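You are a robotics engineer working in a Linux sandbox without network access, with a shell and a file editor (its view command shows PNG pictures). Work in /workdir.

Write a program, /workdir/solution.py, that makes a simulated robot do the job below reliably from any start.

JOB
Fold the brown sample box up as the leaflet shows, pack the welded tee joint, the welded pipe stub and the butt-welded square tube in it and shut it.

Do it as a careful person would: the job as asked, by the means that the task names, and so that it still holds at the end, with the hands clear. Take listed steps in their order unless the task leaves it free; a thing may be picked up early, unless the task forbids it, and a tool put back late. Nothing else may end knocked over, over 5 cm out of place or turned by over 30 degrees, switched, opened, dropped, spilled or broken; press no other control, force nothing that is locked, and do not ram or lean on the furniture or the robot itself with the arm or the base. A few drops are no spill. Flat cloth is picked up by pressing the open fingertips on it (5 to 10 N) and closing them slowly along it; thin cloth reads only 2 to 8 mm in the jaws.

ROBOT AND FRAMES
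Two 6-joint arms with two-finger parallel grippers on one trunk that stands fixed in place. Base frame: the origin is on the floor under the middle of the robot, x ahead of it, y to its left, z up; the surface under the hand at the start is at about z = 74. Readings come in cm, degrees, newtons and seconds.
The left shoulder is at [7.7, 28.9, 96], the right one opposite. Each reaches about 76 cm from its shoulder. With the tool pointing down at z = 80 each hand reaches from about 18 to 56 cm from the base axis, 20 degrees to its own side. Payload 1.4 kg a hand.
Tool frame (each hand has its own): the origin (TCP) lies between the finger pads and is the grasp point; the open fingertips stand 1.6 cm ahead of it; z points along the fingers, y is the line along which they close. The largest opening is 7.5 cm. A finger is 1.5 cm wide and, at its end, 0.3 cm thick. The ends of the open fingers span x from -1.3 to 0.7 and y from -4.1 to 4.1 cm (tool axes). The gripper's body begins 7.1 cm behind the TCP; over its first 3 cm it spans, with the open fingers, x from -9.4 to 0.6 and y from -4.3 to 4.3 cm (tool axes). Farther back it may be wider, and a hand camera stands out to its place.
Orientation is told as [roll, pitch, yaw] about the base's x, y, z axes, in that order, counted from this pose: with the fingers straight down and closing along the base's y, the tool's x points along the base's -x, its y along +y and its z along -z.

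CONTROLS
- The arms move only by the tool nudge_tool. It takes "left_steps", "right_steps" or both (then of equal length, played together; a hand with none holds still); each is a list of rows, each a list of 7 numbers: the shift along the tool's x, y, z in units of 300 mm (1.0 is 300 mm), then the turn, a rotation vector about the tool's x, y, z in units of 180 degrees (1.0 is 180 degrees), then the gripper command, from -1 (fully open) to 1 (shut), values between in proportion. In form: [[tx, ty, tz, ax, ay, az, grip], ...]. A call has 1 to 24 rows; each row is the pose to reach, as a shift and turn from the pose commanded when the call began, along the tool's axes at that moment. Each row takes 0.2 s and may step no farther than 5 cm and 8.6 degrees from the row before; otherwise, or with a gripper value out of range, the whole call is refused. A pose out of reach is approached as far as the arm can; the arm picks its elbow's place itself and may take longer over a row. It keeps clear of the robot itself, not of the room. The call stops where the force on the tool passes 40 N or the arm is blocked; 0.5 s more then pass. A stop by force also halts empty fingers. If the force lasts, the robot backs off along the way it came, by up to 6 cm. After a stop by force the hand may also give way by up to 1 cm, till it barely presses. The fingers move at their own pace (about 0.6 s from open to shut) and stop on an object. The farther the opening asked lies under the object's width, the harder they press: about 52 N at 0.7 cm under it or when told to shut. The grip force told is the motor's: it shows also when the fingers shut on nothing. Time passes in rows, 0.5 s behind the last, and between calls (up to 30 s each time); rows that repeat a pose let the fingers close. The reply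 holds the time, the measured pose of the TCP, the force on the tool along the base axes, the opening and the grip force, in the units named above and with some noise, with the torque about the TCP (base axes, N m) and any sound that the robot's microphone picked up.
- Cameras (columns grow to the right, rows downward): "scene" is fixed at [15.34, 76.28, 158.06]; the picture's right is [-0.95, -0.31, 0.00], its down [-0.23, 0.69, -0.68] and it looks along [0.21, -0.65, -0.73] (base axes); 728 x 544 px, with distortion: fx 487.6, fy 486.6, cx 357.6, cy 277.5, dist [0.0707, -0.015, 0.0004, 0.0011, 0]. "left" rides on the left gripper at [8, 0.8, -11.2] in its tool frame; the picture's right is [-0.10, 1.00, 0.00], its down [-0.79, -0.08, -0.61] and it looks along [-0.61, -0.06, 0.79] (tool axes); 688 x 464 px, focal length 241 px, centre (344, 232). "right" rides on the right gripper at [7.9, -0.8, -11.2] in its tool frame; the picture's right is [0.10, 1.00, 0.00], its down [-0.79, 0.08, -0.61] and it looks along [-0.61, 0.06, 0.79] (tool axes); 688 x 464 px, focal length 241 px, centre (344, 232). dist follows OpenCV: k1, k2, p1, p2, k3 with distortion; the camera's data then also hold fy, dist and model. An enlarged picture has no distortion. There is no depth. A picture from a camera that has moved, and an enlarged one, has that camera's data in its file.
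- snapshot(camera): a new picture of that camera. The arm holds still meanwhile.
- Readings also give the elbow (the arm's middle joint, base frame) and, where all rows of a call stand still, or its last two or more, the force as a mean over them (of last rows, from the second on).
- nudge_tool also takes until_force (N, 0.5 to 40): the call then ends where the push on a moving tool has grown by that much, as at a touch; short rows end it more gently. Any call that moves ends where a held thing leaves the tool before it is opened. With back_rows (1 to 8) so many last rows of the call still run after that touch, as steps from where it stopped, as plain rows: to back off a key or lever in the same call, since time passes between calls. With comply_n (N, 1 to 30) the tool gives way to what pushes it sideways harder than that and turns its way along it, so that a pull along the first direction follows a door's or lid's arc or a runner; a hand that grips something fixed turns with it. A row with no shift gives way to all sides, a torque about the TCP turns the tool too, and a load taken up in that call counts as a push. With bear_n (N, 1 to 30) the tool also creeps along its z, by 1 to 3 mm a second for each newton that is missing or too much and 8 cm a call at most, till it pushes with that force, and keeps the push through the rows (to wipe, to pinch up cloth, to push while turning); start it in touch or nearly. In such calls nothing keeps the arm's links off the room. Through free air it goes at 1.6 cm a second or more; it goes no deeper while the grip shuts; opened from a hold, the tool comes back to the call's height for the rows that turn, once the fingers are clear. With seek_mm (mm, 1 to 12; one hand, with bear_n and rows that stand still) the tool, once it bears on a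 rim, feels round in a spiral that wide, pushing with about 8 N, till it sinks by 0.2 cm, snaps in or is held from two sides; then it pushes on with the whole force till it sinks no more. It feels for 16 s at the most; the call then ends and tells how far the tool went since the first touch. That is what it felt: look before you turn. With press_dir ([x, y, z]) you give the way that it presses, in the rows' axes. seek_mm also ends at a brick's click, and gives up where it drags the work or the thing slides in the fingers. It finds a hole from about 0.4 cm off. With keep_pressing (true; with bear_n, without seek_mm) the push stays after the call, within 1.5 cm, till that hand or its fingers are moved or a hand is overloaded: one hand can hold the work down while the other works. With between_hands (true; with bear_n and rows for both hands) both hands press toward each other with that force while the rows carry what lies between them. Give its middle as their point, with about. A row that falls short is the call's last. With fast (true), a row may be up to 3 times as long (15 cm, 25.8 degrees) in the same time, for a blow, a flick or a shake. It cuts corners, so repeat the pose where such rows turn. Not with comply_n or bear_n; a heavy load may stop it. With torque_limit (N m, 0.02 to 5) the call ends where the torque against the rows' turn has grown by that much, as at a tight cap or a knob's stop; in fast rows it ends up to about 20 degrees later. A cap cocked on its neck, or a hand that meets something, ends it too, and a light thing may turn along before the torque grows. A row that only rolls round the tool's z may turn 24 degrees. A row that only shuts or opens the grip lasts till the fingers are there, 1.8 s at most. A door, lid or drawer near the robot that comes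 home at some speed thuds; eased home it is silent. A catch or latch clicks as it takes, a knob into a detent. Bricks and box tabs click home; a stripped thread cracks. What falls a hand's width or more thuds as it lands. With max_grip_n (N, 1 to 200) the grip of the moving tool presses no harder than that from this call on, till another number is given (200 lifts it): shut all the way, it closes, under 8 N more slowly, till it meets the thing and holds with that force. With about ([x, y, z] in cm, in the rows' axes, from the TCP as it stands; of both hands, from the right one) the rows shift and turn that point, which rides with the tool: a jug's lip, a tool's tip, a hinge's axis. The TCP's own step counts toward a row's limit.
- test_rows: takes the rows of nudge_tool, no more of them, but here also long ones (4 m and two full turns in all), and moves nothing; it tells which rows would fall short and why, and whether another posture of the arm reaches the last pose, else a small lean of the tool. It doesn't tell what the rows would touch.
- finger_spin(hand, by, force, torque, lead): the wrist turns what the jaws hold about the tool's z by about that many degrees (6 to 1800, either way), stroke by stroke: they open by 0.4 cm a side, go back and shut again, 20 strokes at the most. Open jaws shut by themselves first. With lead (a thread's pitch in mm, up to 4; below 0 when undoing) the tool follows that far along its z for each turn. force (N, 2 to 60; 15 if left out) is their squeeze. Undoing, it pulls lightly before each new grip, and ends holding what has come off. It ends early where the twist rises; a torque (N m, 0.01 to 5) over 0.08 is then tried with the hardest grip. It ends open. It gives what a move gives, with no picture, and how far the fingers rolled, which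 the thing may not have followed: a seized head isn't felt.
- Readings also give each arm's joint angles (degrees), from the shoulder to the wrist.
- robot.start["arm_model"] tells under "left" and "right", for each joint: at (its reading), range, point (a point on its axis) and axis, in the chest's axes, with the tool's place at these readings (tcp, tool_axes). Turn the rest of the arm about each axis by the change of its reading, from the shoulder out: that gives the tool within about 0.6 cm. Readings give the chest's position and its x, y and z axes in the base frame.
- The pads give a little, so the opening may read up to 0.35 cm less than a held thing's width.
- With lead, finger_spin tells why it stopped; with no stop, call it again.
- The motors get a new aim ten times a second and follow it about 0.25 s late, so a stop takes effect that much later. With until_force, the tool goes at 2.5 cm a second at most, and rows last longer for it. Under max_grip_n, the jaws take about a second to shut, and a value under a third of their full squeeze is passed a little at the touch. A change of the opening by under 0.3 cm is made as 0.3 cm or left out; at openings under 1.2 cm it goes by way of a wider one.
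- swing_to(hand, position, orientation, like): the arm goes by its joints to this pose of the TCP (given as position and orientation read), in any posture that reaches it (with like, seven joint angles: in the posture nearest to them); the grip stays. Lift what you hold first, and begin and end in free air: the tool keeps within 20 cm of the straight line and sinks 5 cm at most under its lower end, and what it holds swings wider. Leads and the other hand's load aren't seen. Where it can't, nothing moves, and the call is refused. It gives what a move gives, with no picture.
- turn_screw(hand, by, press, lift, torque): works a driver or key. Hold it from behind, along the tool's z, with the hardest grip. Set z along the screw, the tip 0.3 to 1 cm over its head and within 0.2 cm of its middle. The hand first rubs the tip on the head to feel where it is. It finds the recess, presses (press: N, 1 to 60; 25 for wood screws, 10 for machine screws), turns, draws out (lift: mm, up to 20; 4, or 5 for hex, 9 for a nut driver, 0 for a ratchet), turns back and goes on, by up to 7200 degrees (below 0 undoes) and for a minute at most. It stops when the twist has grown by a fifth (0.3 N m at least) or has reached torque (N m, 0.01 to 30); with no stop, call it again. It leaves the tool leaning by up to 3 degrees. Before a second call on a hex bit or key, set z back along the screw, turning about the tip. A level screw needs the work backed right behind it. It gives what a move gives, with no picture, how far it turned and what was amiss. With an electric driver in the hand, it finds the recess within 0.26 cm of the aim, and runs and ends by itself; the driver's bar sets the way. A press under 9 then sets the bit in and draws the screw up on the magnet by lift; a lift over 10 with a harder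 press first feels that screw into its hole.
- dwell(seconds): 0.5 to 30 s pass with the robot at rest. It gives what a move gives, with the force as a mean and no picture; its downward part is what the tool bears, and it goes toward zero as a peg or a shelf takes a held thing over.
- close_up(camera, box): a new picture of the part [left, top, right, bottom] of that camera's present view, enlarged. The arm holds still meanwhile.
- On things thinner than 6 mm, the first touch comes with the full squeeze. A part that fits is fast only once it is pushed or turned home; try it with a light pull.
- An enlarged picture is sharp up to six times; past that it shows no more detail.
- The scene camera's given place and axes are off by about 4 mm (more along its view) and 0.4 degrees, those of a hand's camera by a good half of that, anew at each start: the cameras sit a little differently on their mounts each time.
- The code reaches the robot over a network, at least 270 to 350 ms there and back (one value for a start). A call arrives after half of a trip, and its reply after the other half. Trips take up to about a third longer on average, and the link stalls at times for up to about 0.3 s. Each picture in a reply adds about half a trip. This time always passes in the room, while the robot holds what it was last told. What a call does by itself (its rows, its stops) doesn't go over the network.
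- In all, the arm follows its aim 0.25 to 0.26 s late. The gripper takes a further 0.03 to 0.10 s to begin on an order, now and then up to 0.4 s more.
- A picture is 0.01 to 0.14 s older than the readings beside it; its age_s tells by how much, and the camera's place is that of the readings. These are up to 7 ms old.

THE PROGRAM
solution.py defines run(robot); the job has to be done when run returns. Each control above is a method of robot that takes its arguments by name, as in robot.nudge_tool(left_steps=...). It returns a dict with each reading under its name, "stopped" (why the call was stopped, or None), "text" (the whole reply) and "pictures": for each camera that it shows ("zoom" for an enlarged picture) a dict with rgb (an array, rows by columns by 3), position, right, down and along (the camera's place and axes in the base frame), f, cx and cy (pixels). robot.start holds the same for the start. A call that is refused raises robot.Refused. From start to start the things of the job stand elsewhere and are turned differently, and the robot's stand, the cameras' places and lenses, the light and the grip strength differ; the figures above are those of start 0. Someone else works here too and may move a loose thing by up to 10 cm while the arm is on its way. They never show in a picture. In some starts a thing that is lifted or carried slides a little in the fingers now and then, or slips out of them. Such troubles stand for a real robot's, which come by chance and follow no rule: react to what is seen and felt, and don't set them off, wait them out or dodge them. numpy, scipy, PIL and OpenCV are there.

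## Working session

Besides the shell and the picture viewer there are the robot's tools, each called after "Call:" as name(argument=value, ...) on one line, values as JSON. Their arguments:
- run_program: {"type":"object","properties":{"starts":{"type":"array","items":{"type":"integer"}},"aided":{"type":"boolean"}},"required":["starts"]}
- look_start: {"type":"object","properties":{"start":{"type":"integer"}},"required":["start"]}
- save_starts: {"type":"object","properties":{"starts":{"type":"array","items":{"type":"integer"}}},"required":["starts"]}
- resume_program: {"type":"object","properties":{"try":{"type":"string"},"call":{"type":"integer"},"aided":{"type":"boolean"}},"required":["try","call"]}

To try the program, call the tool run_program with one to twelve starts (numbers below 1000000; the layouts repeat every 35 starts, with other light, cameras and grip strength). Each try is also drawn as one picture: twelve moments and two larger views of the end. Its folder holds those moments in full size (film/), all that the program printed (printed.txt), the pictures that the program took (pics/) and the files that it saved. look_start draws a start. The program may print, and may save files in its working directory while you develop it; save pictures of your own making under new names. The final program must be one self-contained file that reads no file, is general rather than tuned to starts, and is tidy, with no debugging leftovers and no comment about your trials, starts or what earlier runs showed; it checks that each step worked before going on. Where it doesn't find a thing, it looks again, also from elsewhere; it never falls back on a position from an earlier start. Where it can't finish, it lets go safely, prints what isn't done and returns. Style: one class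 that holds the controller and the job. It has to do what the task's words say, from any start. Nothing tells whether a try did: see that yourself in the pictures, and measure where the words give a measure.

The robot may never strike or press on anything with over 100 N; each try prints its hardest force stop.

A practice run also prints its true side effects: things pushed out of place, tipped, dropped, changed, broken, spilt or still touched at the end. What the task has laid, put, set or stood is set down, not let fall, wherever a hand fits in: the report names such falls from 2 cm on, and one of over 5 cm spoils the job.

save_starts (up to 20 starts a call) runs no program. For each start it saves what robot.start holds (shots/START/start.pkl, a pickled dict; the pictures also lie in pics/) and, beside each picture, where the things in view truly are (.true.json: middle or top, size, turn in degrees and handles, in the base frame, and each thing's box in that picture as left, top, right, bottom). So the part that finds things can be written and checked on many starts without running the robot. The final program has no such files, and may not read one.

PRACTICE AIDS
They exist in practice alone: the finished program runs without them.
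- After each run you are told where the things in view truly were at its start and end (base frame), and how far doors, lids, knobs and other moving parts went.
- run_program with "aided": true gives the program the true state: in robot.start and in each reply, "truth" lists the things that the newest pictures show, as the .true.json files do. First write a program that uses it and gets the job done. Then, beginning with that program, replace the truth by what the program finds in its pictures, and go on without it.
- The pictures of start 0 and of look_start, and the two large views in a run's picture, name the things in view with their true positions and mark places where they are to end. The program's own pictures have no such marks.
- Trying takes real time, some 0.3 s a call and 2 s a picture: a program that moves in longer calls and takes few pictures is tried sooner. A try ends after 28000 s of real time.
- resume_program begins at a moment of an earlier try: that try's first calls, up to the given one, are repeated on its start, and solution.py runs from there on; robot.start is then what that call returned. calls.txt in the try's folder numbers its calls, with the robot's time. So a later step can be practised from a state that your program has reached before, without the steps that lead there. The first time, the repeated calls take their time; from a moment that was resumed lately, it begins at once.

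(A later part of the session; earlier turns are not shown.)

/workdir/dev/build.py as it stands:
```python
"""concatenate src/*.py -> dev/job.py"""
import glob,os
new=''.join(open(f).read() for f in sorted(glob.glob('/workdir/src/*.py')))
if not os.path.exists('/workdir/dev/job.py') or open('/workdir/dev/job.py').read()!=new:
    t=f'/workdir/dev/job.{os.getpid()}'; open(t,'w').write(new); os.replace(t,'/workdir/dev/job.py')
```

```bash
cd /workdir; cat src/c_see.py src/f_plan.py; awk 'length>120{print FILENAME": "FNR": "$0}' final.py
```

```text
    # ------------------------------------------------------------------ model of the box

    @staticmethod
    def border(name):
        """Corners, sides and outward normals of a panel's outline."""
        corners = np.array(PANELS[name][3], float)
        sides = np.roll(corners, -1, 0) - corners
        normals = sides[:, ::-1] * [1, -1] / np.linalg.norm(sides, axis=1)[:, None]
        return corners, sides, normals * np.sign(((corners - corners.mean(0)) * normals).sum())

    def within(self, panel, uv):
        corners, _, normals = self.borders[panel]
        return (uv @ normals.T < (corners * normals).sum(1)).all(-1)

    @staticmethod
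    def hangs_on(name, ancestor):
        while name not in (None, ancestor):
            name = PANELS[name][0]
        return name is not None

    def edge_samples(self):
        """Rows (panel, u, v, outward u, outward v, is a crease) along all cut edges and creases."""
        samples = []
        for i, name in enumerate(NAMES):
            children = [j for j, other in enumerate(NAMES) if PANELS[other][0] == name]
            for corner, side, normal in zip(*self.borders[i]):
                n = max(1, int(np.linalg.norm(side) / .6))
                for uv in corner + side * ((np.arange(n) + .5) / n)[:, None]:
                    if any(self.within(j, uv + .15 * normal) for j in children):
                        continue
                    if name == 'inner wall' and normal[1] < -.9 and 3.9 < abs(uv[0]) < 7.3:
                        uv = uv + .25 * normal
                    samples.append((i, *uv, *normal, normal @ PANELS[name][2] < -.999))
        samples += [(0, s * u, -8 - .2 * t, 0, t, 0)
                    for s in (-1, 1) for t in (-1, 1) for u in np.linspace(4.2, 7, 5)]
        return np.array(samples)

    def frames(self, state=None):
        """For each panel, the rotation and shift from the flat blank to the base frame."""
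        state = self.state if state is None else state
        x, y, yaw = state[BOX]
        turns, shifts = [rot(Z, yaw)], [vec(x, y, TABLE + CARD / 2)]
        for name in NAMES[1:]:
            parent, crease, (du, dv), _ = PANELS[name]
            R, t = turns[NAMES.index(parent)], shifts[NAMES.index(parent)]
            fold, crease = rot((dv, -du, 0), state[CREASE[name]]), vec(*crease, 0)
            turns.append(R @ fold)
            shifts.append(R @ (crease - fold @ crease) + t)
        return np.array(turns), np.array(shifts)

    def on(self, name, u, v, w=0.):
        """Base-frame place of the blank's point (u, v), w over the panel's middle plane."""
        turns, shifts = self.frames()
        return turns[NAMES.index(name)] @ vec(u, v, w) + shifts[NAMES.index(name)]

    def corners(self, state=None):
        return np.vstack([corners @ R[:, :2].T + t
                          for (corners, _, _), R, t in zip(self.borders, *self.frames(state))])

    def rim(self):
        """Points along all edges of the box."""
        return self.placed(self.frames(), self.edges[::3], 200 * Z)[0]

    def angle(self, name):
        return self.state[CREASE[name]]

    def expect(self, index, spread, value=None):
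        """Forget what was known of some states, after the hands have moved them."""
        index = np.atleast_1d(index)
        self.covariance[index, :] = self.covariance[:, index] = 0
        self.covariance[index, index] = np.square(spread)
        if value is not None:
            self.state[index] = value

    def moved(self, by, creases=None):
        """The box may have slid so far, and these creases stand at about (angle, spread)."""
        self.covariance[BOX, BOX] += np.square([by, by, 3 * by])
        for name, (angle, spread) in (creases or {}).items():
            self.expect(CREASE[name], spread, angle)

    def crossings(self, frames, eye, points):
        """For each panel, how far along eye -> point (1 at the point) the ray meets it."""
        found = np.full((len(NAMES), len(points)), np.inf)
        for i, (R, t) in enumerate(zip(*frames)):
            start, along = (eye - t) @ R, (points - eye) @ R
            s = -start[2] / np.where(abs(along[:, 2]) < 1e-9, 1e-9, along[:, 2])
            met = (s > 0) & self.within(i, start[:2] + along[:, :2] * s[:, None])
            found[i, met] = s[met]
        return found

    # ------------------------------------------------------------------ cameras

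    @staticmethod
    def camera_axes(picture):
        return np.stack([picture['right'], picture['down'], picture['along']], 1)

    def camera(self, view, state=None):
        """The view with its camera's true place; 'twists' tells how each state moves that."""
        state = self.state if state is None else state
        name, twists = view['name'], np.zeros((STATES, 6))
        if name == 'scene':
            eye = view['position'] + state[SCENE[:3]]
            axes = rot(state[SCENE[3:]]) @ self.camera_axes(view)
            twists[SCENE] = self.free_twists(np.eye(3), eye)
        else:
            offset, mount = self.mount[name]
            R = Rotation.from_matrix(self.camera_axes(view) @ mount.T).as_matrix()
            p, R, joints, places = self.truly(name, view['position'] - R @ offset, R, state)
            errors = state[ARM[name]]
            eye, axes = p + R @ (offset + errors[9:12]), R @ rot(errors[12:]) @ mount
            twists[ARM[name]] = np.vstack([self.twist(joints, places), np.eye(3, 6),
                                           self.free_twists(R.T, eye)])
            view = {**view, 'tool': (p, R)}
        return {**view, 'eye': eye, 'axes': axes, 'twists': twists}

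    @staticmethod
    def twist(axis, through):
        """Velocity at the origin and spin of a turn by one degree."""
        return np.radians(np.concatenate([np.cross(through, axis), axis], -1))

    def free_twists(self, axes, centre):
        return np.vstack([np.c_[axes, np.zeros((3, 3))], self.twist(axes, centre)])

    @staticmethod
    def project(cam, points):
        local = (points - cam['eye']) @ cam['axes']
        x, y = local[..., 0] / local[..., 2], local[..., 1] / local[..., 2]
        if 'dist' in cam:
            k1, k2, p1, p2, k3 = cam['dist']
            r2 = x * x + y * y
            gain = 1 + r2 * (k1 + r2 * (k2 + r2 * k3))
            x, y = (x * gain + 2 * p1 * x * y + p2 * (r2 + 2 * x * x),
                    y * gain + 2 * p2 * x * y + p1 * (r2 + 2 * y * y))
        return np.stack([cam['f'] * x + cam['cx'], cam.get('fy', cam['f']) * y + cam['cy']], -1)

    @staticmethod
    def rays(cam, pixels):
        xy = (pixels - vec(cam['cx'], cam['cy'])) / vec(cam['f'], cam.get('fy', cam['f']))
        if 'dist' in cam:
            xy = cv2.undistortPoints(xy.reshape(-1, 1, 2), np.eye(3),
                                     vec(*cam['dist'])).reshape(xy.shape)
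        return xy @ cam['axes'][:, :2].T + cam['axes'][:, 2]

    def ground(self, cam, pixels, z=TABLE):
        rays = self.rays(cam, pixels)
        return cam['eye'] + rays * (z - cam['eye'][2]) / np.minimum(rays[..., 2:], -1e-3)

    @staticmethod
    def sample(image, pixels):
        return map_coordinates(image, [pixels[..., 1] - .5, pixels[..., 0] - .5],
                               order=1, mode='nearest')

    def clear_of_arms(self, cam):
        """Mask of the pixels that the robot's arms do not hide."""
        mask = np.ones(cam['rgb'].shape[:2], np.uint8)
        for hand in HANDS:
            balls = self.body(hand, *self.reading(hand), self.width(hand))
            local = (balls[:, :3] - cam['eye']) @ cam['axes']
            ahead = local[:, 2] > np.maximum(2 * balls[:, 3], .5 * np.linalg.norm(local, axis=1))
            radii = cam['f'] * balls[ahead, 3] / local[ahead, 2]
            for pixel, radius in zip(self.project(cam, balls[ahead, :3]), radii):
                cv2.circle(mask, (int(pixel[0]), int(pixel[1])), int(radius), 0, -1)
        if cam['name'] in HANDS:
            (p, R), half = cam['tool'], self.width(cam['name']) / 2
            for piece in (PALM, FINGER + half * Y, (FINGER + half * Y) * [1, -1, 1]):
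                cv2.fillConvexPoly(mask, cv2.convexHull(np.int32(self.project(cam, p + piece @ R.T))), 0)
        return mask

    def view(self, name, picture):
        """A picture with 'light' (log of red) and 'tone' (0 on card, -1 on the blue bench)."""
        view = {**picture, 'name': name, 'position': np.array(picture['position'])}
        view['clear'] = self.clear_of_arms(self.camera(view))
        rgb = cv2.GaussianBlur(picture['rgb'].astype(np.float32), (0, 0), .7) + 4
        warmth = cv2.GaussianBlur(np.log(rgb[..., 0] / rgb[..., 2]), (0, 0), .8)
        pixels = np.stack(np.meshgrid(np.arange(2., rgb.shape[1], 4),
                                      np.arange(2., rgb.shape[0], 4)), -1)
        spots = self.ground(self.camera(view), pixels)
        bench = ((abs(spots[..., 0] - 45) < 30) & (abs(spots[..., 1] - 15) < 55)
                 & (rgb[2::4, 2::4].mean(2) > 55) & (view['clear'][2::4, 2::4] > 0))
        counts = np.histogram(warmth[2::4, 2::4][bench], 200, (-.7, 1.3))[0]
        counts = gaussian_filter(counts.astype(float), 3) + 1
        pairs = counts[94:164] * gaussian_filter(counts, 4)[30:100]
        card = .245 + np.argmax(pairs) / 100
        return {**view, 'light': np.log(rgb[..., 0]), 'tone': (warmth - card) / .64}

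    def snapshot(self, name):
        return self.view(name, self.call('snapshot', camera=name)['pictures'][name])

    def close_up(self, points, margin=15):
        """The scene camera's enlarged picture of what lies round these points."""
        pixels = self.project(self.camera(self.scene), points)
        size = self.scene['rgb'].shape[1::-1]
        box = np.clip([pixels.min(0) - margin, pixels.max(0) + margin], 0, size)
        reply = self.call('close_up', camera='scene', box=box.astype(int).ravel().tolist())
        return self.view('scene', reply['pictures']['zoom'])

    # ------------------------------------------------------------------ fitting the model

    def placed(self, frames, edges, eye):
        """Edge samples as the eye sees them: points, outward and face normals.

        A crease shows only where it is the rim of both its panels; elsewhere its normal is zero.
        """
        panels, creases = edges[:, 0].astype(int), edges[:, 5:] > 0
        turns, shifts = (part[panels] for part in frames)
        points = np.einsum('nij,nj->ni', turns[:, :, :2], edges[:, 1:3]) + shifts
        outward = np.einsum('nij,nj->ni', turns[:, :, :2], edges[:, 3:5])
        faces = turns[:, :, 2] * np.sign(((eye - points) * turns[:, :, 2]).sum(1))[:, None]
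        along = np.cross(faces, outward)
        rim = np.cross(along, eye - points)
        rim /= np.linalg.norm(rim, axis=1)[:, None]
        parents = np.einsum('nij,nj->ni', frames[0][PARENTS[panels], :, :2], edges[:, 3:5])
        shows = (rim * parents).sum(1)[:, None] < -.03
        return (points + np.where(creases, rim, faces) * CARD / 2, np.where(creases, rim * shows, outward),
                np.where(creases, np.cross(rim, along), faces))

    def visible_edges(self, cam, frames, edges):
        """The samples in sight: rows, pixels, image normals, edge widths, and if card is behind."""
        points, outward, faces = self.placed(frames, edges, cam['eye'])
        depth = (points - cam['eye']) @ cam['axes'][:, 2]
        ahead = (depth > 4) & outward.any(1)
        edges, points, outward, faces, depth = (a[ahead] for a in (edges, points, outward, faces, depth))
        pixels = self.project(cam, points)
        along = self.project(cam, points + .1 * np.cross(faces, outward)) - pixels
        normals = along[:, ::-1] * [1, -1] / np.linalg.norm(along, axis=1)[:, None]
        out = 10 * ((self.project(cam, points + .1 * outward) - pixels) * normals).sum(1)
        normals *= np.sign(out)[:, None]
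        nearer = self.crossings(frames, cam['eye'], points - .1 * outward)
        panels = edges[:, 0].astype(int)
        nearer[[panels, np.where(edges[:, 5], PARENTS[panels], panels)], np.arange(len(edges))] = np.inf
        keep = ((pixels > 4).all(1) & (pixels < vec(*cam['light'].shape[::-1]) - 4).all(1)
                & (abs(out) > 1.2) & ~(nearer < 1 - .1 / depth).any(0)
                & (self.sample(cam['clear'], pixels) > 0))
        edges, pixels, normals = edges[keep], pixels[keep], normals[keep]
        thick = np.maximum(3, CARD * cam['f'] / depth[keep]) + 1
        if not len(edges):
            return edges, pixels, normals, thick, np.zeros(0, bool)
        beyond = cam['eye'] + self.rays(cam, pixels + normals * (thick[:, None] + 1))
        return edges, pixels, normals, thick, np.isfinite(self.crossings(frames, cam['eye'], beyond)).any(0)

    def evidence(self, cam, pixels, normals, thick, on_card, offsets, sure):
        """How much the picture looks like a cut edge at these offsets along the normals."""
        def line(image, shift):
            reach = offsets + np.reshape(shift, (-1, 1))
            return self.sample(cam[image], pixels[:, None] + normals[:, None] * reach[..., None])

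        drop = line('light', -.75) - line('light', .75)
        card, beyond = line('tone', -3) > -.3, line('tone', thick)
        bright = line('light', thick) - line('light', -3) > -.55
        free = card & ((beyond < -.75) | (sure & bright & (beyond < -.3)))
        outline = free * (np.maximum(drop, 0) + .3 * (line('tone', -1) - line('tone', 1)))
        overlap = (card & (beyond > -.3) & sure) * np.maximum(drop, -.6 * drop)
        return np.where(on_card[:, None], overlap, outline)

    def slopes(self, cam, frames, edges, points, normals):
        """How the samples move along their image normals with each state and with the camera."""
        local = (points - cam['eye']) @ cam['axes']
        pull = np.c_[normals, -(normals * local[:, :2]).sum(1) / local[:, 2]]
        pull = cam['f'] / local[:, 2:] * pull @ cam['axes'].T
        wrench = np.c_[pull, np.cross(points, pull)]
        turns, shifts = frames
        slopes = -wrench @ cam['twists'].T
        slopes[:, BOX] = wrench @ self.free_twists(np.eye(3), shifts[0])[[0, 1, 5]].T
        hinges = np.array([self.twist(R @ vec(dv, -du, 0), R @ vec(*crease, 0) + t)
                           for R, t, (_, crease, (du, dv), _) in zip(turns, shifts, PANELS.values())])
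        slopes[:, BOX[-1] + 1:] = wrench @ hinges[1:].T * self.carried_by[edges[:, 0].astype(int)]
        return np.c_[slopes, -wrench @ self.free_twists(np.eye(3), cam['eye']).T]

    def fit(self, view, state, covariance, samples):
        """Pull the model's edges onto the picture's. Returns state, covariance, matches, tries."""
        shake = np.square([.05, .05, .05, .15, .15, .15]) * (.1 if view['name'] == 'scene' else 1)
        prior = np.diag(np.r_[np.zeros(STATES), shake])
        prior[:STATES, :STATES] = covariance
        stiffness, known = np.linalg.inv(prior), prior
        mean = guess = np.r_[state, np.zeros(6)]

        def model():
            cam = self.camera(view, guess)
            cam.update(eye=cam['eye'] + guess[-6:-3], axes=rot(guess[-3:]) @ cam['axes'])
            return cam, self.frames(guess)

        for doubt in (1, .5, .25, .1, .03, .01, 0, 0):
            cam, frames = model()
            edges, pixels, normals, thick, on_card = self.visible_edges(cam, frames, samples)
            if len(edges) < 6:
                return state, covariance, 0, 0
            J = self.slopes(cam, frames, edges, self.placed(frames, edges, cam['eye'])[0], normals)
            reach = np.minimum(2 + 2.5 * np.sqrt((J @ (known + doubt ** 2 * prior) * J).sum(1)), 45)
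            offsets = reach[:, None] * np.linspace(-1, 1, int(np.clip(3 * reach.max(), 11, 91)))
            score = self.evidence(cam, pixels, normals, thick, on_card, offsets, reach[:, None] < 8)
            near = np.minimum(score, .3 + .2 * score) * (1 - .5 * (offsets / reach[:, None]) ** 2)
            found = offsets[np.arange(len(edges)), np.argmax(near, 1)]
            offsets = found[:, None] + np.linspace(-1, 1, 9)
            score = self.evidence(cam, pixels, normals, thick, on_card, offsets, reach[:, None] < 8)
            peak = np.maximum(score - .8 * score.max(1)[:, None], 1e-9)
            targets = pixels + normals * ((offsets * peak).sum(1) / peak.sum(1))[:, None]
            trust = (score.max(1) > .05) * np.clip(score.max(1) / .2, 0, 1) * np.where(on_card, .5, 1)
            for narrowing in (2, 4, 6):
                points = self.placed(frames, edges, cam['eye'])[0]
                miss = ((self.project(cam, points) - targets) * normals).sum(1)
                J = self.slopes(cam, frames, edges, points, normals)
                scale = np.maximum(.8, reach / narrowing)
                weight = trust / (1 + (miss / scale) ** 2) ** 2 / (2 * scale) ** 2
                known = np.linalg.inv(stiffness + J.T @ (J * weight[:, None]))
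                guess = guess - known @ (J.T @ (weight * miss) + stiffness @ (guess - mean))
                cam, frames = model()
        matches = int(((trust > 0) & (abs(miss) < 1.3)).sum())
        return guess[:STATES], known[:STATES, :STATES], matches, np.where(on_card, .4, 1).sum()

    def outline(self, cam, frames, shrink=1):
        """Mask of the pixels that the model's card covers."""
        mask = np.zeros(cam['light'][::shrink, ::shrink].shape, np.uint8)
        for (corners, _, _), R, t in zip(self.borders, *frames):
            ring = corners @ R[:, :2].T + t
            ring = (ring[:, None] + (np.roll(ring, -1, 0) - ring)[:, None]
                    * np.arange(0, 1, .1)[:, None]).reshape(-1, 3)
            ring = ring[(ring - cam['eye']) @ cam['axes'][:, 2] > 2]
            if len(ring) > 2:
                pixels = (self.project(cam, ring) - .5) / shrink
                cv2.fillPoly(mask, [np.round(16 * pixels).astype(np.int32)], 1, shift=4)
        return mask

    # ------------------------------------------------------------------ choosing how and where

    def displaced(self, places, points, axes=None):
        """Points (and tool axes) that ride with the box, if it stood at each of `places`."""
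        x, y, yaw = self.state[BOX]
        turns = Rotation.from_euler('z', places[:, 2:] - yaw, degrees=True).as_matrix()
        points = (points - vec(x, y, 0)) @ np.swapaxes(turns, 1, 2) + places[:, None] * [1, 1, 0]
        return points if axes is None else (points, turns[:, None] @ axes)

    def free_places(self):
        """Places (x, y, yaw) to which the box can be slid without meeting anything."""
        here = self.state[BOX]
        places = np.stack(np.meshgrid(np.arange(30, 51, 1.5), np.arange(-2, 29, 3),
                                      np.arange(-28, 36, 7)), -1).reshape(-1, 3)
        places[:, 2] = here[2] + wrap(places[:, 2] - here[2], 180)
        rim = self.rim()

        def room(places):
            points = self.displaced(places, rim)
            return np.array([self.clearance(points).min(1), points[..., 0].mean(1) - self.bench_edge - 4])

        needed = np.minimum(room(here[None]) - .2, 1.5)
        free = [(room(here + (places - here) * t) >= needed).all(0) for t in (.25, .5, .75, 1)]
        return places[np.all(free, 0)]

    def cost(self, option):
        """What speaks against a way of doing a step; one that had to be repeated counts as worse."""
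        return option.cost + 1.5 * self.tried[getattr(option, 'key', None)]

    def rate(self, option, places):
        """Score of a way of doing a step, for each place of the box."""
        points, axes = (np.array(part) for part in zip(*option.poses))
        ease = self.ease(option.hand, *self.displaced(places, points, axes), getattr(option, 'parts', None)).min(1)
        return np.interp(ease, [-200, 8, 16], [-200, 8, 9]) - self.cost(option)

    def bodies(self, option, place):
        """The arm's balls at the poses of each stage in which the two hands work side by side."""
        def body(point, axes):
            point, axes = self.displaced(place[None], point[None], axes[None])
            return self.body(option.hand, *self.aim(option.hand, point[0, 0], axes[0, 0], PAD), getattr(option, 'width', 3))

        return [np.vstack([body(*pose) for pose in stage]) for stage in option.stages]

    def best(self, places, costs, role, helper=None):
        """The best (score, place, way, way of the other hand); the two arms have to keep apart."""
        ways, aids = list(role()), list(helper()) if helper else []
        scores = np.array([self.rate(way, places) for way in ways])
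        aid_scores = np.array([self.rate(aid, places) for aid in aids] or [np.full(len(places), 9)])
        bounds = np.minimum(scores, aid_scores.max(0)) - costs
        order = np.dstack(np.unravel_index(np.argsort(-bounds, axis=None), bounds.shape))[0]
        i, k = order[0]
        best = (bounds[i, k] - 100 * bool(aids), places[k], ways[i],
                aids[aid_scores[:, k].argmax()] if aids else None)
        for i, k in order[:120 if aids else 0]:
            if bounds[i, k] <= best[0] or scores[i, k] < 0:
                break
            working = self.bodies(ways[i], places[k])
            for j in np.argsort(-aid_scores[:, k]):
                score = min(scores[i, k], aid_scores[j, k])
                if score - costs[k] <= best[0] or score < 0:
                    break
                gap = min(map(self.gap, working, self.bodies(aids[j], places[k])))
                score = min(score, 2.5 * gap) - costs[k]
                if score > best[0]:
                    best = (score, places[k], ways[i], aids[j])
        return best

    def choose(self, role, helper=None):
        """The best of the ways that `role` and `helper` list; the box is slid to where they go well."""
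        for _ in range(3):
            here = self.state[BOX]
            places = np.vstack([here, self.free_places()])
            effort = np.linalg.norm((places - here) * [1, 1, .3], axis=1)
            score, place, *_ = self.best(places, 3 * (effort > 0) + .15 * effort, role, helper)
            self.note('choose', None, score, place)
            if np.array_equal(place, here):
                break
            self.slide_box(place)
        score, _, way, aid = self.best(self.state[BOX][None], [0], role, helper)
        self.note('chose', None, way.hand, str(way.tag), str(aid and aid.tag), score)
        if score + self.cost(way) < -1:
            raise Trouble('the box cannot be brought within reach')
        self.tried.update([way.key] if hasattr(way, 'key') else [])
        for hand in HANDS if helper else [OTHER[way.hand]]:
            self.park(hand)
        return (way, aid) if helper else way

    def ways_to_hold(self, hand, v, leans):
        """Ways to bear on the base at v, with the fingers pointing so many degrees towards the lid."""
        base = self.frames()[0][0]
        for camera, aside, lean in product((-1, 1), (-20, -10, 0, 10, 20), leans):
            R = tool_axes(base @ vec(tan(aside), tan(lean), -1), camera * base @ X)
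            u = 2 * camera + aside / 10
            poses = [(self.on('base', u, v, height), R) for height in (0, 8)]
            yield SimpleNamespace(hand=hand, spot=(u, v, CARD / 2), R=R, poses=poses, stages=[poses[:1]],
                                  cost=abs(aside) / 20, tag=(camera, aside, lean))

    def ways_to_slide(self):
        """Pinches on a raised side; as long as both lie flat, fingertips pressed on the base."""
        sides = [(name, su) for name, su in (('left side', -1), ('right side', 1)) if self.angle(name) > 45]
        grips = [(self.grip(name, (su * 13.3, v), (su, 0), camera, lean), {name: 88}, abs(lean) / 20 + abs(v) / 10)
                 for (name, su), v, camera, lean in product(sides, (-3, 0, 3), (-1, 1), (-20, 0, 20))]
        grips = grips or [((0, vec(u, v, CARD / 2), tool_axes(-Z, rot(Z, spin) @ X)), {}, abs(u) / 10)
                          for u, v, spin in product((-5, 0, 5), (0, 5), range(0, 360, 45))]
        for hand, (grip, angles, cost) in product(HANDS, grips):
            point, R = self.gripped(grip, self.bent(angles))
            yield SimpleNamespace(hand=hand, grip=grip, angles=angles, cost=cost, poses=[(point, R), (point + 6 * Z, R)])

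    def slide_box(self, goal):
        """Slide the box to the place `goal`, or as far towards it as one grip goes."""
        here, ways = self.state[BOX], list(self.ways_to_slide())
        for share in (1, .6, .3):
            places = here + np.linspace(0, share, 12)[:, None] * (goal - here)
            way = max(ways, key=lambda way: self.rate(way, places).min())
            if self.rate(way, places).min() > 1:
                break
        hand = way.hand
        self.park(OTHER[hand])
        if way.angles:
            self.pinch(hand, way.grip, way.angles)
        else:
            self.hold_down(hand, way.grip[1], way.poses[0][1], 6, OPEN)
        states = np.tile(self.bent(way.angles), (len(places), 1))
        states[:, BOX] = np.linspace(self.state[BOX], places[-1], len(places))
        poses = [self.gripped(way.grip, state) for state in states]
        run = poses[-1][0] - poses[0][0]
        force = 0 * Z if way.angles else 2.5 * run / max(2, np.linalg.norm(run)) - 6 * Z
        path = [(*pose, PAD, self.jaws[hand], force) for pose in poses]
        self.move({hand: self.commands(hand, path[:-1])}, turn=6)
        self.creep(hand, path[-1:])
        self.let_go(hand, 4.5 if way.angles else OPEN, 6)
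        self.state[BOX] = places[-1]
        self.moved(1.2)
        self.look(hand)
        self.note('slid')

final.py: 1242:             return self.body(option.hand, *self.aim(option.hand, point[0, 0], axes[0, 0], PAD), getattr(option, 'width', 3))
final.py: 1307:             yield SimpleNamespace(hand=hand, grip=grip, angles=angles, cost=cost, poses=[(point, R), (point + 6 * Z, R)])
final.py: 1393:                 poses = [self.gripped(grip, self.bent({side: stand, name: a})) for a in (self.angle(name), 80, 120, top)]
final.py: 1507:         rows += [(-2.5, 8.9, 72, 4, 1, 0)] * bool(curl < 30) + [row for row in ROLL if row[1] < 5.6 + 4.3 * cos(curl + 5)]
final.py: 1751:             room = min([1.5] + [self.beside(other, fingers).min() for other in self.parts.values() if other is not part])
final.py: 1928:         yield lambda: self.achieve('move the samples aside', lambda _: self.samples_in_the_way(), self.move_aside, needed=False)
final.py: 1941:         yield lambda: self.fold('raise the back wall', {'back wall': 33, 'lid': -20}, lambda _: self.raise_back(), needed=False)
```

```bash
cd /workdir; cat dev/harness.py dev/strip.py
```

```text
import sys,pickle,os,time,json; sys.path.insert(0,'/workdir/dev')
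import runpy; runpy.run_path('/workdir/dev/build.py')
from job import *
import job
np.set_printoptions(precision=2,suppress=True,linewidth=200)
SHORT={n:''.join(w[0] for w in n.split()).upper() for n in NAMES}
VERBOSE,FIX=False,True
DRY=bool(os.environ.get('DRY'))
class Dev(BoxPacker):
    def __init__(s,robot,resume=None):
        s.n=0; s.T={}; s.k=0; s.log=[]
        if resume:
            run,name=resume
            if not os.path.exists(f'/workdir/runs/{run}/mark_{name}.pkl'):
                V,d=pickle.load(open(f'/workdir/runs/{run}/view_{name:03d}.pkl','rb')); s.__dict__.update(d); s.edges=s.edge_samples(); s.reply=s.reply|{'pictures':{}}
                s.scene={**pickle.load(open(f"/workdir/shots/{int(run.split('start')[1])%35}/start.pkl",'rb'))['pictures']['scene'],'name':'scene'} if 'scene' not in d else d['scene']
                BoxPacker.track(s,[s.view(v['name'],v) for v in V])
            else: s.__dict__.update(pickle.load(open(f'/workdir/runs/{run}/mark_{name}.pkl','rb')))
            s.packed=dict(s.packed); s.tried=getattr(s,'tried',Counter()); s.confused=False; s.robot=robot; s.log=[]; s.clicks=getattr(s,'clicks',0); s.edges=s.edge_samples()
            if DRY: robot.resume(s)
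        else: super().__init__(robot)
        s.take(robot.start)
    def take(s,r):
        for t in r.get('truth') or []: s.T[t['name'].replace('brown sample box ','')]=t
    def mark(s,name):
        print('MARK',name,'call',s.n,'t',s.reply['t'])
        if DRY: return
        pickle.dump({k:v for k,v in s.__dict__.items() if k not in('robot','log')}|{'reply':s.reply|{'pictures':{}}},open(f'mark_{s.n}.pkl','wb'))
    def call(s,name,**k):
        if s.n>s.cap and not DRY: raise TimeoutError
        s.n+=1; r=super().call(name,**k); s.take(r)
        if r.get('stopped'): print('STOPPED',s.n,r['stopped'][:70])
        for l in r.get('text','').split('\n'):
            if l and not l.startswith(('t:','left_','right_','chest','left joints','right joints','taken','stop')) and 'its own' not in l: print('NOTE',s.n,l[:200])
        return r
    def move(s,ways,step=3.,turn=7.,hold=0,**k):
        P={h:s.rows(h,w,step,turn) for h,w in ways.items()}; n=max(map(len,P.values()))
        cur={h:(P[h]+P[h][-1:]*n)[:n] if h in P else [(*s.command[h],s.jaws[h])]*n for h in HANDS}
        B={h:[s.body(h,*x) for x in cur[h][::2]+cur[h][-1:]] for h in HANDS}
        g=min(s.gap(a,b) for a,b in zip(*B.values())); m=min(s.freedom(h,p,R) for h in P for p,R,_ in P[h])
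        pl=min((np.linalg.norm(np.maximum(0,np.maximum(vec(-15,-43,86)-b[:-9,:3],b[:-9,:3]-vec(15,43,92))),axis=1)-b[:-9,3]).min() for h in P for b in B[h])
        if g<.5 or m<1 or pl<1: print(f'WARN call {s.n+1} gap {g:.1f} joint {m:.0f} plat {pl:.1f}')
        return super().move(ways,step,turn,hold,**k)
    def aim(s,hand,point,R,at=TIP,push=None): return super().aim(hand,point,R,at,None if DRY else push)
    def freedom(s,hand,p,R):
        q,spare=s.joints_for(hand,p,R); return min((q-JOINT_RANGE[:,0]).min(),(JOINT_RANGE[:,1]-q).min(),8*spare)
    def truth(s):
        b=s.T.get('brown sample box')
        if not b: return ''
        return ' '.join(f"{SHORT[n]}={s.T[n]['now']:.0f}" for n in NAMES[1:] if n in s.T and abs(s.T[n]['now'])>=1.5 and (s.show is None or SHORT[n] in s.show))+f" |{b['centre'][0]},{b['centre'][1]},{b['yaw']:.0f}"+(f" tilt {b['tilt']} z{b['centre'][2]}" if b['tilt'] else '')
    def est(s): return ' '.join(f"{SHORT[n]}={s.angle(n):.0f}" for n in NAMES[1:] if abs(s.angle(n))>=1.5)+' |%.1f,%.1f,%.1f'%tuple(s.state[BOX])
    def note(s,tag,hand=None,*more):
        if DRY and not tag.startswith('cho'): return
        o=f"w{s.width(hand):.2f} g{s.reply[hand+'_gripper_force']:.0f} F{np.round(s.reply[hand+'_force']).astype(int)}" if hand else ''
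        if hand and s.tips:
            p,R=s.tool(hand); B,t=(x[0] for x in s.frames())
            o+=' tips '+' '.join(str(np.round((p+R@(PAD+Y*k*s.width(hand)/2)-t)@B+[0,0,.15],1)) for k in(-1,1))+' z'+str(np.round(R[:,2]@B,2))
        print(f'[{s.n}] {tag}',o,*[np.round(m,2) if not isinstance(m,str) else m for m in more],*(() if tag.startswith('cho') else ('T:',s.truth())))
    def overlay(s,view,tag=''):
        cam=s.camera(view); im=view['rgb'].copy(); e,px,_,_,on=s.visible_edges(cam,s.frames(),s.edges)
        for p,o in zip(px,on): cv2.circle(im,(int(p[0]),int(p[1])),1,(255,0,0) if o else (0,255,0),-1)
        cv2.putText(im,tag,(4,18),0,.6,(255,255,0),2); return im[...,::-1]
    def errors(s):
        b=s.T.get('brown sample box')
        if not b or not hasattr(s,'gauge'): return np.zeros(3),{}
        d=s.state[BOX]-s.gauge-np.r_[b['centre'][:2],b['yaw']]; d[2]=wrap(d[2])
        return d,{n:s.angle(n)-s.T[n]['now'] for n in NAMES[1:] if n in s.T}
    def track(s,views):
        if DRY: return [100]*len(views)
        pickle.dump(([{k:x for k,x in v.items() if k not in('light','tone')} for v in views],{k:v for k,v in s.__dict__.items() if k not in('robot','log','scene')}|{'scene':s.scene|{'rgb':np.zeros(s.scene['rgb'].shape[:2]+(0,))},'reply':s.reply|{'pictures':0}}),open(f'view_{s.n:03d}.pkl','wb'))
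        t=time.process_time(); m=super().track(views); t=time.process_time()-t; d,e=s.errors()
        cv2.imwrite(f'ov_{s.n:03d}.png',np.hstack([cv2.resize(i,(i.shape[1]*464//i.shape[0],464)) for i in (s.overlay(v,f'{s.n}') for v in views)]))
        bad=abs(d[:2]).max()>.9 or abs(d[2])>2.5 or any(abs(x)>9 for x in e.values())
        if bad or VERBOSE: print(f'[{s.n}] look {list(map(int,m))}',np.round(d,1),*[f'{SHORT[n]}{x:+.0f}' for n,x in e.items() if abs(x)>2.5],'BAD'*int(bad))
        if bad and FIX: s.cheat()
        return m
    def peek(s,hand):
        if s.peeking and not DRY: s.call('snapshot',camera=hand)
    cap=700; peeking=False; show=None; tips=False
    def cheat(s,box=True,spread=2.):
        "take angles (and a rough box pose) from the truth"
        if DRY: return
        for n in NAMES[1:]:
            if n in s.T: s.expect(CREASE[n],spread if abs(s.T[n]['now'])>1 else .3,s.T[n]['now'])
        b=s.T['brown sample box']
        if box: s.expect(BOX,[.4,.4,1],np.r_[b['centre'][:2],b['yaw']]+s.gauge)
    def find_blank(s,V):
        if DRY: s.V0=V
        ok=super().find_blank(V); b=s.T.get('brown sample box')
        if b: s.gauge=(s.state[BOX]-np.r_[b['centre'][:2],b['yaw']])*[1,1,0]
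        return ok
    def moved(s,by,creases=None):
        if DRY:
            s.clicks=2
            creases={n:((88 if a>60 and n.split()[-1] in('side','ear','wing','lid') else a),.1) for n,(a,_) in (creases or {}).items()}
            if s.task=='shut the lid' and 'lid flap' in creases: creases['lid']=(92,.1)
        super().moved(by,creases)
    def find_samples(s,view):
        if not DRY: return super().find_samples(view)
        if not hasattr(s,'world'): s.world={k:SimpleNamespace(kind=k,centre=np.array(t['centre'][:2]),yaw=t['yaw'],match=.9) for k in SAMPLES for n,t in s.T.items() if k in n}
        return [{j:SimpleNamespace(**{**p.__dict__,'kind':j,'match':.9*(j==k)}) for j in SAMPLES} for k,p in s.world.items()]
    def put_down(s,hand,kind,p,R):
        if DRY: s.world[kind]=SimpleNamespace(kind=kind,centre=p[:2],yaw=atan2(R[1,0],R[0,0]),match=.9)
        super().put_down(hand,kind,p,R)
        s.note('placed',None,kind,'seen' if kind in s.parts or kind in s.packed else 'NOT SEEN',*[str(t['centre'])+str(t['tilt']) for n,t in s.T.items() if kind in n])
    def map_bench(s,V):
        if DRY: V=s.V0
        super().map_bench(V)
    def go(s,first=0,last=99):
        import traceback
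        if not DRY: job.ATTEMPTS=4
        if first==0: s.get_bearings()
        for st in list(s.steps_of_job())[first:last+1]:
            try: st()
            except (Trouble,s.robot.Refused) as t:
                print('NOT DONE',s.task,t); s.withdraw()
                if DRY: return
            except TimeoutError: print('OUT OF CALLS'); return
            except Exception:
                print('CRASH',s.task,traceback.format_exc()); s.withdraw()
        s.withdraw(); s.show=None; s.call('snapshot',camera='scene'); s.note('END')
class Mock:
    class Refused(Exception): pass
    def __init__(s,n):
        s.start=pickle.load(open(f'/workdir/shots/{n%35}/start.pkl','rb')); T={}
        for c in ['scene','left','right']:
            for t in json.load(open(f'/workdir/shots/{n%35}/pics/000_{c}.true.json'))['things']: T[t['name']]=t
        s.start['truth']=list(T.values()); s.r=dict(s.start); s.r['text']=''
        s.c={h:(np.array(s.start[h+'_position']),Rotation.from_euler('xyz',s.start[h+'_orientation'],degrees=True).as_matrix()@DOWN) for h in HANDS}
    def resume(s,b):
        s.c=dict(b.command); s.start=dict(s.start,truth=[]); s.r={**b.reply,'truth':[],'text':'','stopped':None,'pictures':s.r['pictures']}
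    def nudge_tool(s,**k):
        for h in HANDS:
            if h+'_steps' in k:
                r=np.array(k[h+'_steps'][-1]); p,R=s.c[h]; s.c[h]=(p+R@r[:3]*30,R@rot(r[3:6]*180)); s.r[h+'_gripper_width']=max(.25,3.75*(1-r[6]))
                s.r[h+'_position']=list(s.c[h][0]); s.r[h+'_orientation']=list(Rotation.from_matrix(s.c[h][1]@DOWN).as_euler('xyz',degrees=True))
        return dict(s.r)
    def snapshot(s,camera): return dict(s.r)
    def close_up(s,camera,box): return {**s.r,'pictures':{**s.r['pictures'],'zoom':s.r['pictures'][camera]}}
    def dwell(s,seconds): return dict(s.r)
"""src/*.py -> final.py (no notes, marks, tags)"""
import glob,re,ast,sys
s=''.join(open(f).read() for f in sorted(glob.glob('/workdir/src/*.py')))
def end_of(s,i,stops):
    d=0
    while True:
        c=s[i]
        if c in '\'"': i=s.index(c,i+1)
        elif d==0 and c in stops: return i
        elif c in '([{': d+=1
        elif c in ')]}': d-=1
        i+=1
while m:=re.search(r'self\.(note|mark)\(',s):
    s=s[:m.start()]+'@@'+s[end_of(s,m.end(),')')+1:]
s=re.sub(r'self\.tips = \w+','@@',s)
s=s.replace('; @@','')
s=re.sub(r'^ *@@\n','',s,flags=re.M)
while m:=re.search(r',\s*tag=',s):
    s=s[:m.start()]+s[end_of(s,m.end(),',)'):]
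s=re.sub(r'\n\n\n+(    [^ ])',r'\n\n\1',s).rstrip()+'\n\n\ndef run(robot):\n    BoxPacker(robot).run()\n'
assert '@@' not in s and ';' not in re.sub(r'""".*?"""|#[^\n]*','',s,flags=re.S)
tree=ast.parse(s)
# unused names
names=[n.id for n in ast.walk(tree) if isinstance(n,ast.Name) and isinstance(n.ctx,ast.Load)]+[n.attr for n in ast.walk(tree) if isinstance(n,ast.Attribute) and isinstance(n.ctx,ast.Load)]
for n in ast.walk(tree):
    if isinstance(n,ast.FunctionDef):
        if n.name not in names and n.name not in('run','__init__'): print('unused def',n.name)
        loads={x.id for x in ast.walk(n) if isinstance(x,ast.Name) and isinstance(x.ctx,ast.Load)}
        for x in ast.walk(n):
            if isinstance(x,ast.Name) and isinstance(x.ctx,ast.Store) and x.id not in loads and x.id!='_': print('unused var',n.name,x.id)
            if isinstance(x,ast.arg) and x.arg not in loads and x.arg not in('self','_'): print('unused arg',n.name,x.arg)
for n in tree.body:
    if isinstance(n,ast.Assign):
        for x in ast.walk(n.targets[0]):
            if isinstance(x,ast.Name) and x.id not in names: print('unused const',x.id)
    if isinstance(n,(ast.Import,ast.ImportFrom)):
        for a in n.names:
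            if (a.asname or a.name) not in names: print('unused import',a.name)
for n in ast.walk(tree):
    if isinstance(n,ast.Attribute) and isinstance(n.ctx,ast.Store) and n.attr not in names: print('unused attr',n.attr)
print('lines',s.count('\n'),'over 120:',[i+1 for i,l in enumerate(s.split('\n')) if len(l)>120])
open('/workdir/final.py','w').write(s)
```

```bash
cd /workdir; cat src/d_find.py src/d_room.py
```

```text
    # ------------------------------------------------------------------ looking

    def find_fingertips(self, view):
        """Correct the hand camera's mount by where the fingertips show in its picture."""
        hand = view['name']
        depth = np.linspace(.15, 2, 8)
        ridge = np.c_[.45 + 0 * depth, .3 + .23 * depth, 1.6 - depth]
        end = np.c_[np.linspace(.3, -.8, 8), np.zeros(8), np.full(8, 1.6)]
        cap = np.c_[np.full(4, .5), np.linspace(.05, .25, 4), np.full(4, 1.55)]
        shifts = np.stack(np.meshgrid(*[np.arange(-13, 13.1, .5)] * 2), -1).reshape(-1, 2)
        for side in (-1, 1):
            cam = self.camera(view)
            p, R = cam['tool']
            lines = [p + (line + Y * self.width(hand) / 2) * [1, side, 1] @ R.T
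                     for line in (ridge, end, cap)]
            lines = [self.project(cam, line) for line in lines]
            middle = np.vstack(lines[:2]).mean(0)
            normals = [unit((line[-1] - line[0])[::-1] * [1, -1]) for line in lines]
            normals = np.vstack([[n * np.sign(n @ (line.mean(0) - middle))] * len(line)
                                 for n, line in zip(normals, lines)])
            pixels = np.vstack(lines) + shifts[:, None]
            contrast = (self.sample(cam['light'], pixels + normals)
                        - self.sample(cam['light'], pixels - normals))
            best = np.argmax(np.minimum(contrast, .3 + .3 * contrast).sum(1))
            if np.percentile(contrast[best], 20) < .12:
                continue
            tips = np.tile(p + R @ vec(.5, side * self.width(hand) / 2, 1.6), (2, 1))
            slopes = self.slopes(cam, self.frames(), np.zeros((2, 6)), tips, np.eye(2))
            J = np.zeros((2, STATES))
            J[:, ARM[hand][9:]] = slopes[:, ARM[hand][9:]]
            gain = self.covariance @ J.T @ np.linalg.inv(J @ self.covariance @ J.T + .5 * np.eye(2))
            self.state = self.state + gain @ shifts[best]
            self.covariance = self.covariance - gain @ J @ self.covariance

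    def top_view(self, cam, image, z=TABLE):
        """The image laid on the bench, one pixel to a cm, with PLAN_CORNER at index (0, 0)."""
        x, y = np.meshgrid(*map(np.arange, PLAN_SIZE), indexing='ij')
        points = np.stack([x, y, 0 * x], -1) + vec(*PLAN_CORNER, z)
        local = (points - cam['eye']) @ cam['axes']
        pixels = self.project(cam, points)
        seen = ((local[..., 2] > .5 * np.linalg.norm(local, axis=-1)) & (pixels > 0).all(-1)
                & (pixels < image.shape[::-1]).all(-1))
        return seen * self.sample(image, np.nan_to_num(pixels))

    def silhouette(self, cam, yaw):
        """The bench that the box would hide from a camera, as a plan centred on the box."""
        state, eye, shape = self.state.copy(), cam['eye'], np.zeros((81, 81), np.uint8)
        state[BOX[2]] = yaw
        for (corners, _, _), R, t in zip(self.borders, *self.frames(state)):
            ring = corners @ R[:, :2].T + t
            ring = eye + (ring - eye) * (eye[2] - TABLE) / np.maximum(eye[2] - ring[:, 2:], 4)
            cv2.fillPoly(shape, [np.int32(16 * (ring[:, 1::-1] - state[BOX][1::-1] + 40))], 1, shift=4)
        return np.float32(1.5 * shape - .5 * cv2.dilate(shape, np.ones((7, 7))))

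    def search(self, views, turn):
        """Try the box's shape at every place on the bench, turned by up to `turn` either way."""
        cams, votes = [self.camera(view) for view in views], []
        for cam in cams:
            card = (abs(cam['tone']) < .15) & (cam['light'] > 4.4)
            plan = self.top_view(cam, (card - 2. * (cam['tone'] < -.8)) * cam['clear'])
            votes.append(cv2.copyMakeBorder(np.float32(plan), *[40] * 4, cv2.BORDER_CONSTANT))
        best = (-np.inf,)
        for yaw in self.state[BOX[2]] + np.arange(-turn, turn, 3):
            scores = sum(cv2.matchTemplate(plan, self.silhouette(cam, yaw), cv2.TM_CCORR)
                         for cam, plan in zip(cams, votes))
            _, score, _, (j, i) = cv2.minMaxLoc(scores)
            best = max(best, (score, i + PLAN_CORNER[0], j + PLAN_CORNER[1], yaw))
        self.expect(BOX, [1.5, 1.5, 4], best[1:])

    def absorb(self, view, samples):
        """Fit the model to a picture, and keep the result if the picture bears it out."""
        state, covariance, matches, tries = self.fit(view, self.state, self.covariance, samples)
        good = matches >= max(6, .5 * tries)
        if good:
            self.state, self.covariance = state, covariance
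        return matches * good

    def find_blank(self, views):
        self.search(views, 180)
        return sum(self.absorb(view, self.edges) > 40 for view in views) >= 2

    def support(self, cams, state, samples):
        """How well the pictures show these edges where the state puts them."""
        frames, total = self.frames(state), 0.
        for cam in cams:
            _, pixels, normals, thick, on_card = self.visible_edges(cam, frames, samples)
            if len(pixels):
                score = self.evidence(cam, pixels, normals, thick, on_card, np.arange(-2, 2.1, .5)[None], True)
                total += (np.minimum(score.max(1) / .2, 1) - np.where(on_card, .25, .4)).sum()
        return total

    def scan(self, cams, spreads, samples):
        """Try some creases at all the angles that they may have. Returns the best, and how well they show."""
        expected, spread = vec(*map(self.angle, spreads)), vec(*spreads.values())
        least = -45 if all('ear' in name for name in spreads) else -6
        grid = np.stack(np.meshgrid(*[np.arange(max(least, a - 3 * s), min(150, a + 3 * s), 1 + len(spreads))
                                      for a, s in zip(expected, spread)]), -1)
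        scores = np.apply_along_axis(
            lambda angles: self.support(cams, self.bent(dict(zip(spreads, angles))), samples), -1, grid)
        scores = gaussian_filter(scores, .7) - 1.5 * (((grid - expected) / spread) ** 2).sum(-1)
        return grid[np.unravel_index(scores.argmax(), scores.shape)], scores.max()

    def track(self, views):
        """Bring the model up to date: first the box's place, then each crease that has moved."""
        spread = {name: np.sqrt(self.covariance[i, i]) for name, i in CREASE.items()}
        doubtful = [name for name in CREASE if spread[name] > 3.5]

        def carried(names):
            return self.carried_by[self.edges[:, 0].astype(int)][:, np.isin(NAMES[1:], names)].any(1)

        renewed = carried(doubtful)
        matches = [self.absorb(view, self.edges[~renewed]) for view in views]
        cams = [self.camera(view) for view in views]
        for name in CREASE:
            group = {other: spread[other] for other in doubtful if name in (other, PANELS[other][0])}
            group = group if name in group and len(group) < 3 else {name: spread[name]} if name in group else {}
            doubtful = [other for other in doubtful if other not in group]
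            own = carried([name]) & ~carried(doubtful)
            suspect = (self.angle(name) > 10 and .05 < spread[name] <= 3.5 and sum(matches) > 50
                       and self.support(cams, self.state, self.edges[own]) < 0)
            if group or suspect:
                angles, shown = self.scan(cams, group or {name: 12}, self.edges[own])
                if group or shown > 5:
                    self.expect([CREASE[other] for other in group or [name]], 3, angles)
                    renewed |= own
        return [count + self.absorb(view, self.edges[renewed]) for count, view in zip(matches, views)]

    def look(self, hand):
        """See where the box and its flaps are, and where the hand is beside them."""
        self.covariance[ARM[hand][:9], ARM[hand][:9]] += np.square([.05] * 3 + [.2] * 3 + [.08] * 3)
        views = [self.close_up(self.corners()), self.snapshot(hand)]
        before = self.state.copy(), self.covariance.copy()
        if sum(self.track(views)) < 50:
            self.state, self.covariance = (part.copy() for part in before)
            views = [self.snapshot('scene'), views[1]]
            self.search(views, 45)
            if sum(self.track(views)) < 50:
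                self.state, self.covariance = before
                raise Trouble('the box is not seen')


    def approach(self, hand, goal, width=None, floor=6):
        """Travel to a command near the box and look again before touching it."""
        self.travel(hand, goal, width, floor)
        before = self.state[BOX]
        self.look(hand)
        if np.linalg.norm((self.state[BOX] - before) * [1, 1, .3]) > 3:
            raise Trouble('the box is not where it was')

    # ------------------------------------------------------------------ the bench and the samples

    def sample_mask(self, cam, kind, pose, window):
        """How surely each pixel of a window shows steel, with a sample at (x, y, yaw).

        Upright faces mirror the bench, so that only the upward ones can be counted on."""
        rows, columns = window
        mask = np.zeros((rows.stop - rows.start, columns.stop - columns.start), np.float32)
        for corners, weight in ((slice(None), .25), (slice(1, None, 2), 1)):
            for piece in SAMPLES[kind]:
                pixels = self.project(cam, piece[corners] @ rot(Z, pose[2]).T + vec(*pose[:2], TABLE))
                hull = cv2.convexHull(np.int32(16 * (pixels - [columns.start + .5, rows.start + .5])))
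                cv2.fillConvexPoly(mask, hull, weight, shift=4)
        return mask

    def fit_sample(self, cam, steel, window, own):
        """For each kind of sample, the place where its outline best covers the steel `own` in a window."""
        bare, steel = cam['clear'][window] * (1 - steel), steel * own
        middle = np.argwhere(own).mean(0)[::-1] + [window[1].start, window[0].start]
        centre = self.ground(cam, middle + .5, TABLE + 1.1)[:2]

        def overlap(kind, pose):
            mask = self.sample_mask(cam, kind, pose, window)
            return steel[mask > 0].sum() / (steel.sum() + (mask * bare).sum())

        found = {}
        for kind in SAMPLES:
            pose = max((vec(*centre, yaw) for yaw in range(0, 180, 15)), key=lambda pose: overlap(kind, pose))
            for size in (.8, .8, .4, .4, .4, .2, .2, .1):
                for step in np.diag([size, size, 12 * size]):
                    pose = max((pose, pose - step, pose + step), key=lambda pose: overlap(kind, pose))
            found[kind] = SimpleNamespace(kind=kind, centre=pose[:2], yaw=pose[2], match=overlap(kind, pose))
        return found

    def fit_pair(self, cam, steel, window, patch):
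        """Fits for a patch that is two samples side by side: each takes what the other leaves over."""
        def best(fits):
            return max(fits.values(), key=lambda part: part.match)

        def leftover(part):
            covered = self.sample_mask(cam, part.kind, (*part.centre, part.yaw), window) > 0
            rest = cv2.morphologyEx(np.uint8(patch & ~covered), cv2.MORPH_OPEN, np.ones((7, 7))) > 0
            return self.fit_sample(cam, steel, window, rest if rest.any() else patch)

        offsets = np.moveaxis(np.indices(patch.shape), 0, -1) - np.argwhere(patch).mean(0)
        pairs = []
        for angle in range(0, 360, 60):
            first = self.fit_sample(cam, steel, window, patch & (offsets @ vec(cos(angle), sin(angle)) > 0))
            second = leftover(best(first))
            pairs.append([leftover(best(second)), second])
        return max(pairs, key=lambda pair: min(best(fits).match for fits in pair))

    def find_samples(self, view):
        """The grey patches on the blue bench or on card, each with its fits as a sample."""
        cam = self.camera(view)
        tone, light = cam['tone'], cam['light']
        bench = np.float32(tone < -.85)
        level = gaussian_filter(light * bench, 25) / (gaussian_filter(bench, 25) + 1e-6)
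        on_card = self.outline(cam, self.frames()) > 0
        steel = np.where(on_card, -tone / .4, (tone + .9 + .45 * np.clip(light - level, -.7, .3)) / .35)
        steel = np.clip(steel, 0, 1) * (tone < -.15) * cam['clear']
        patches = cv2.morphologyEx(np.uint8(steel > .55), cv2.MORPH_OPEN, np.ones((4, 4)))
        _, labels, boxes, middles = cv2.connectedComponentsWithStats(
            cv2.morphologyEx(patches, cv2.MORPH_CLOSE, np.ones((3, 3))))
        parts = []
        for label, ((left, top, width, height, area), middle) in enumerate(zip(boxes, middles)):
            x, y, _ = centre = self.ground(cam, middle + .5, TABLE + 1.1)
            scale = cam['f'] / ((centre - cam['eye']) @ cam['axes'][:, 2])
            whole = min(left, top, labels.shape[1] - left - width, len(labels) - top - height) > 1
            on_bench = self.bench_edge < x < 78 and self.bench_end < y < 55
            if not (whole and on_bench and scale > 4.5 and 6 < area / scale ** 2 < 100):
                continue
            pad = int(1.5 * scale)
            window = (slice(max(top - pad, 0), min(top + height + pad, len(labels))),
                      slice(max(left - pad, 0), min(left + width + pad, labels.shape[1])))
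            near = cv2.dilate(np.uint8(labels[window] == label), np.ones((5, 5))) > 0
            around = (bench[window] > 0) | (steel[window] < .3) & (on_card[window] | (tone[window] < -.5))
            if around[~near].mean() > .5 and cam['clear'][window][near].mean() > .92:
                fits = self.fit_sample(cam, steel[window] * near, window, near)
                merged = area / scale ** 2 > 32 and max(part.match for part in fits.values()) < .7
                parts += self.fit_pair(cam, steel[window] * near, window, near) if merged else [fits]
        return parts

    def map_bench(self, views):
        """Find the bench's near edge and right end, and how far each spot is from what stands on it."""
        free, seen = np.zeros((2, *PLAN_SIZE), bool)
        for cam in map(self.camera, views):
            blue = (cam['tone'] < -.72) & (cam['light'] < np.median(cam['light'][cam['tone'] < -.85]) + .7)
            card = cv2.dilate(self.outline(cam, self.frames()), np.ones((9, 9))) > 0
            free |= self.top_view(cam, np.float32(blue & (cam['clear'] > 0) | card)) > .5
            seen |= self.top_view(cam, np.float32(cam['clear'])) > .5
        x, y = np.meshgrid(*(corner + np.arange(size) for corner, size in zip(PLAN_CORNER, PLAN_SIZE)), indexing='ij')
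        _, labels, boxes, _ = cv2.connectedComponentsWithStats(
            cv2.morphologyEx(np.uint8(free), cv2.MORPH_OPEN, np.ones((3, 3))))
        bench = labels == 1 + boxes[1:, 4].argmax()
        self.bench_edge = np.percentile([x[bench[:, j], j].min() for j in np.flatnonzero(bench.sum(0) > 8)], 25)
        self.bench_end = np.percentile([y[i, bench[i]].min() for i in np.flatnonzero(bench.sum(1) > 8)], 20)
        taken = seen & ~free & (x > self.bench_edge + 25) & (y > self.bench_end + 5)
        taken = cv2.morphologyEx(np.uint8(taken), cv2.MORPH_OPEN, np.ones((3, 3)))
        _, labels, boxes, _ = cv2.connectedComponentsWithStats(taken)
        taken = (taken > 0) & (boxes[labels, 4] > 60) | (x == x.max())
        self.room = distance_transform_edt(~taken) - distance_transform_edt(taken)
```

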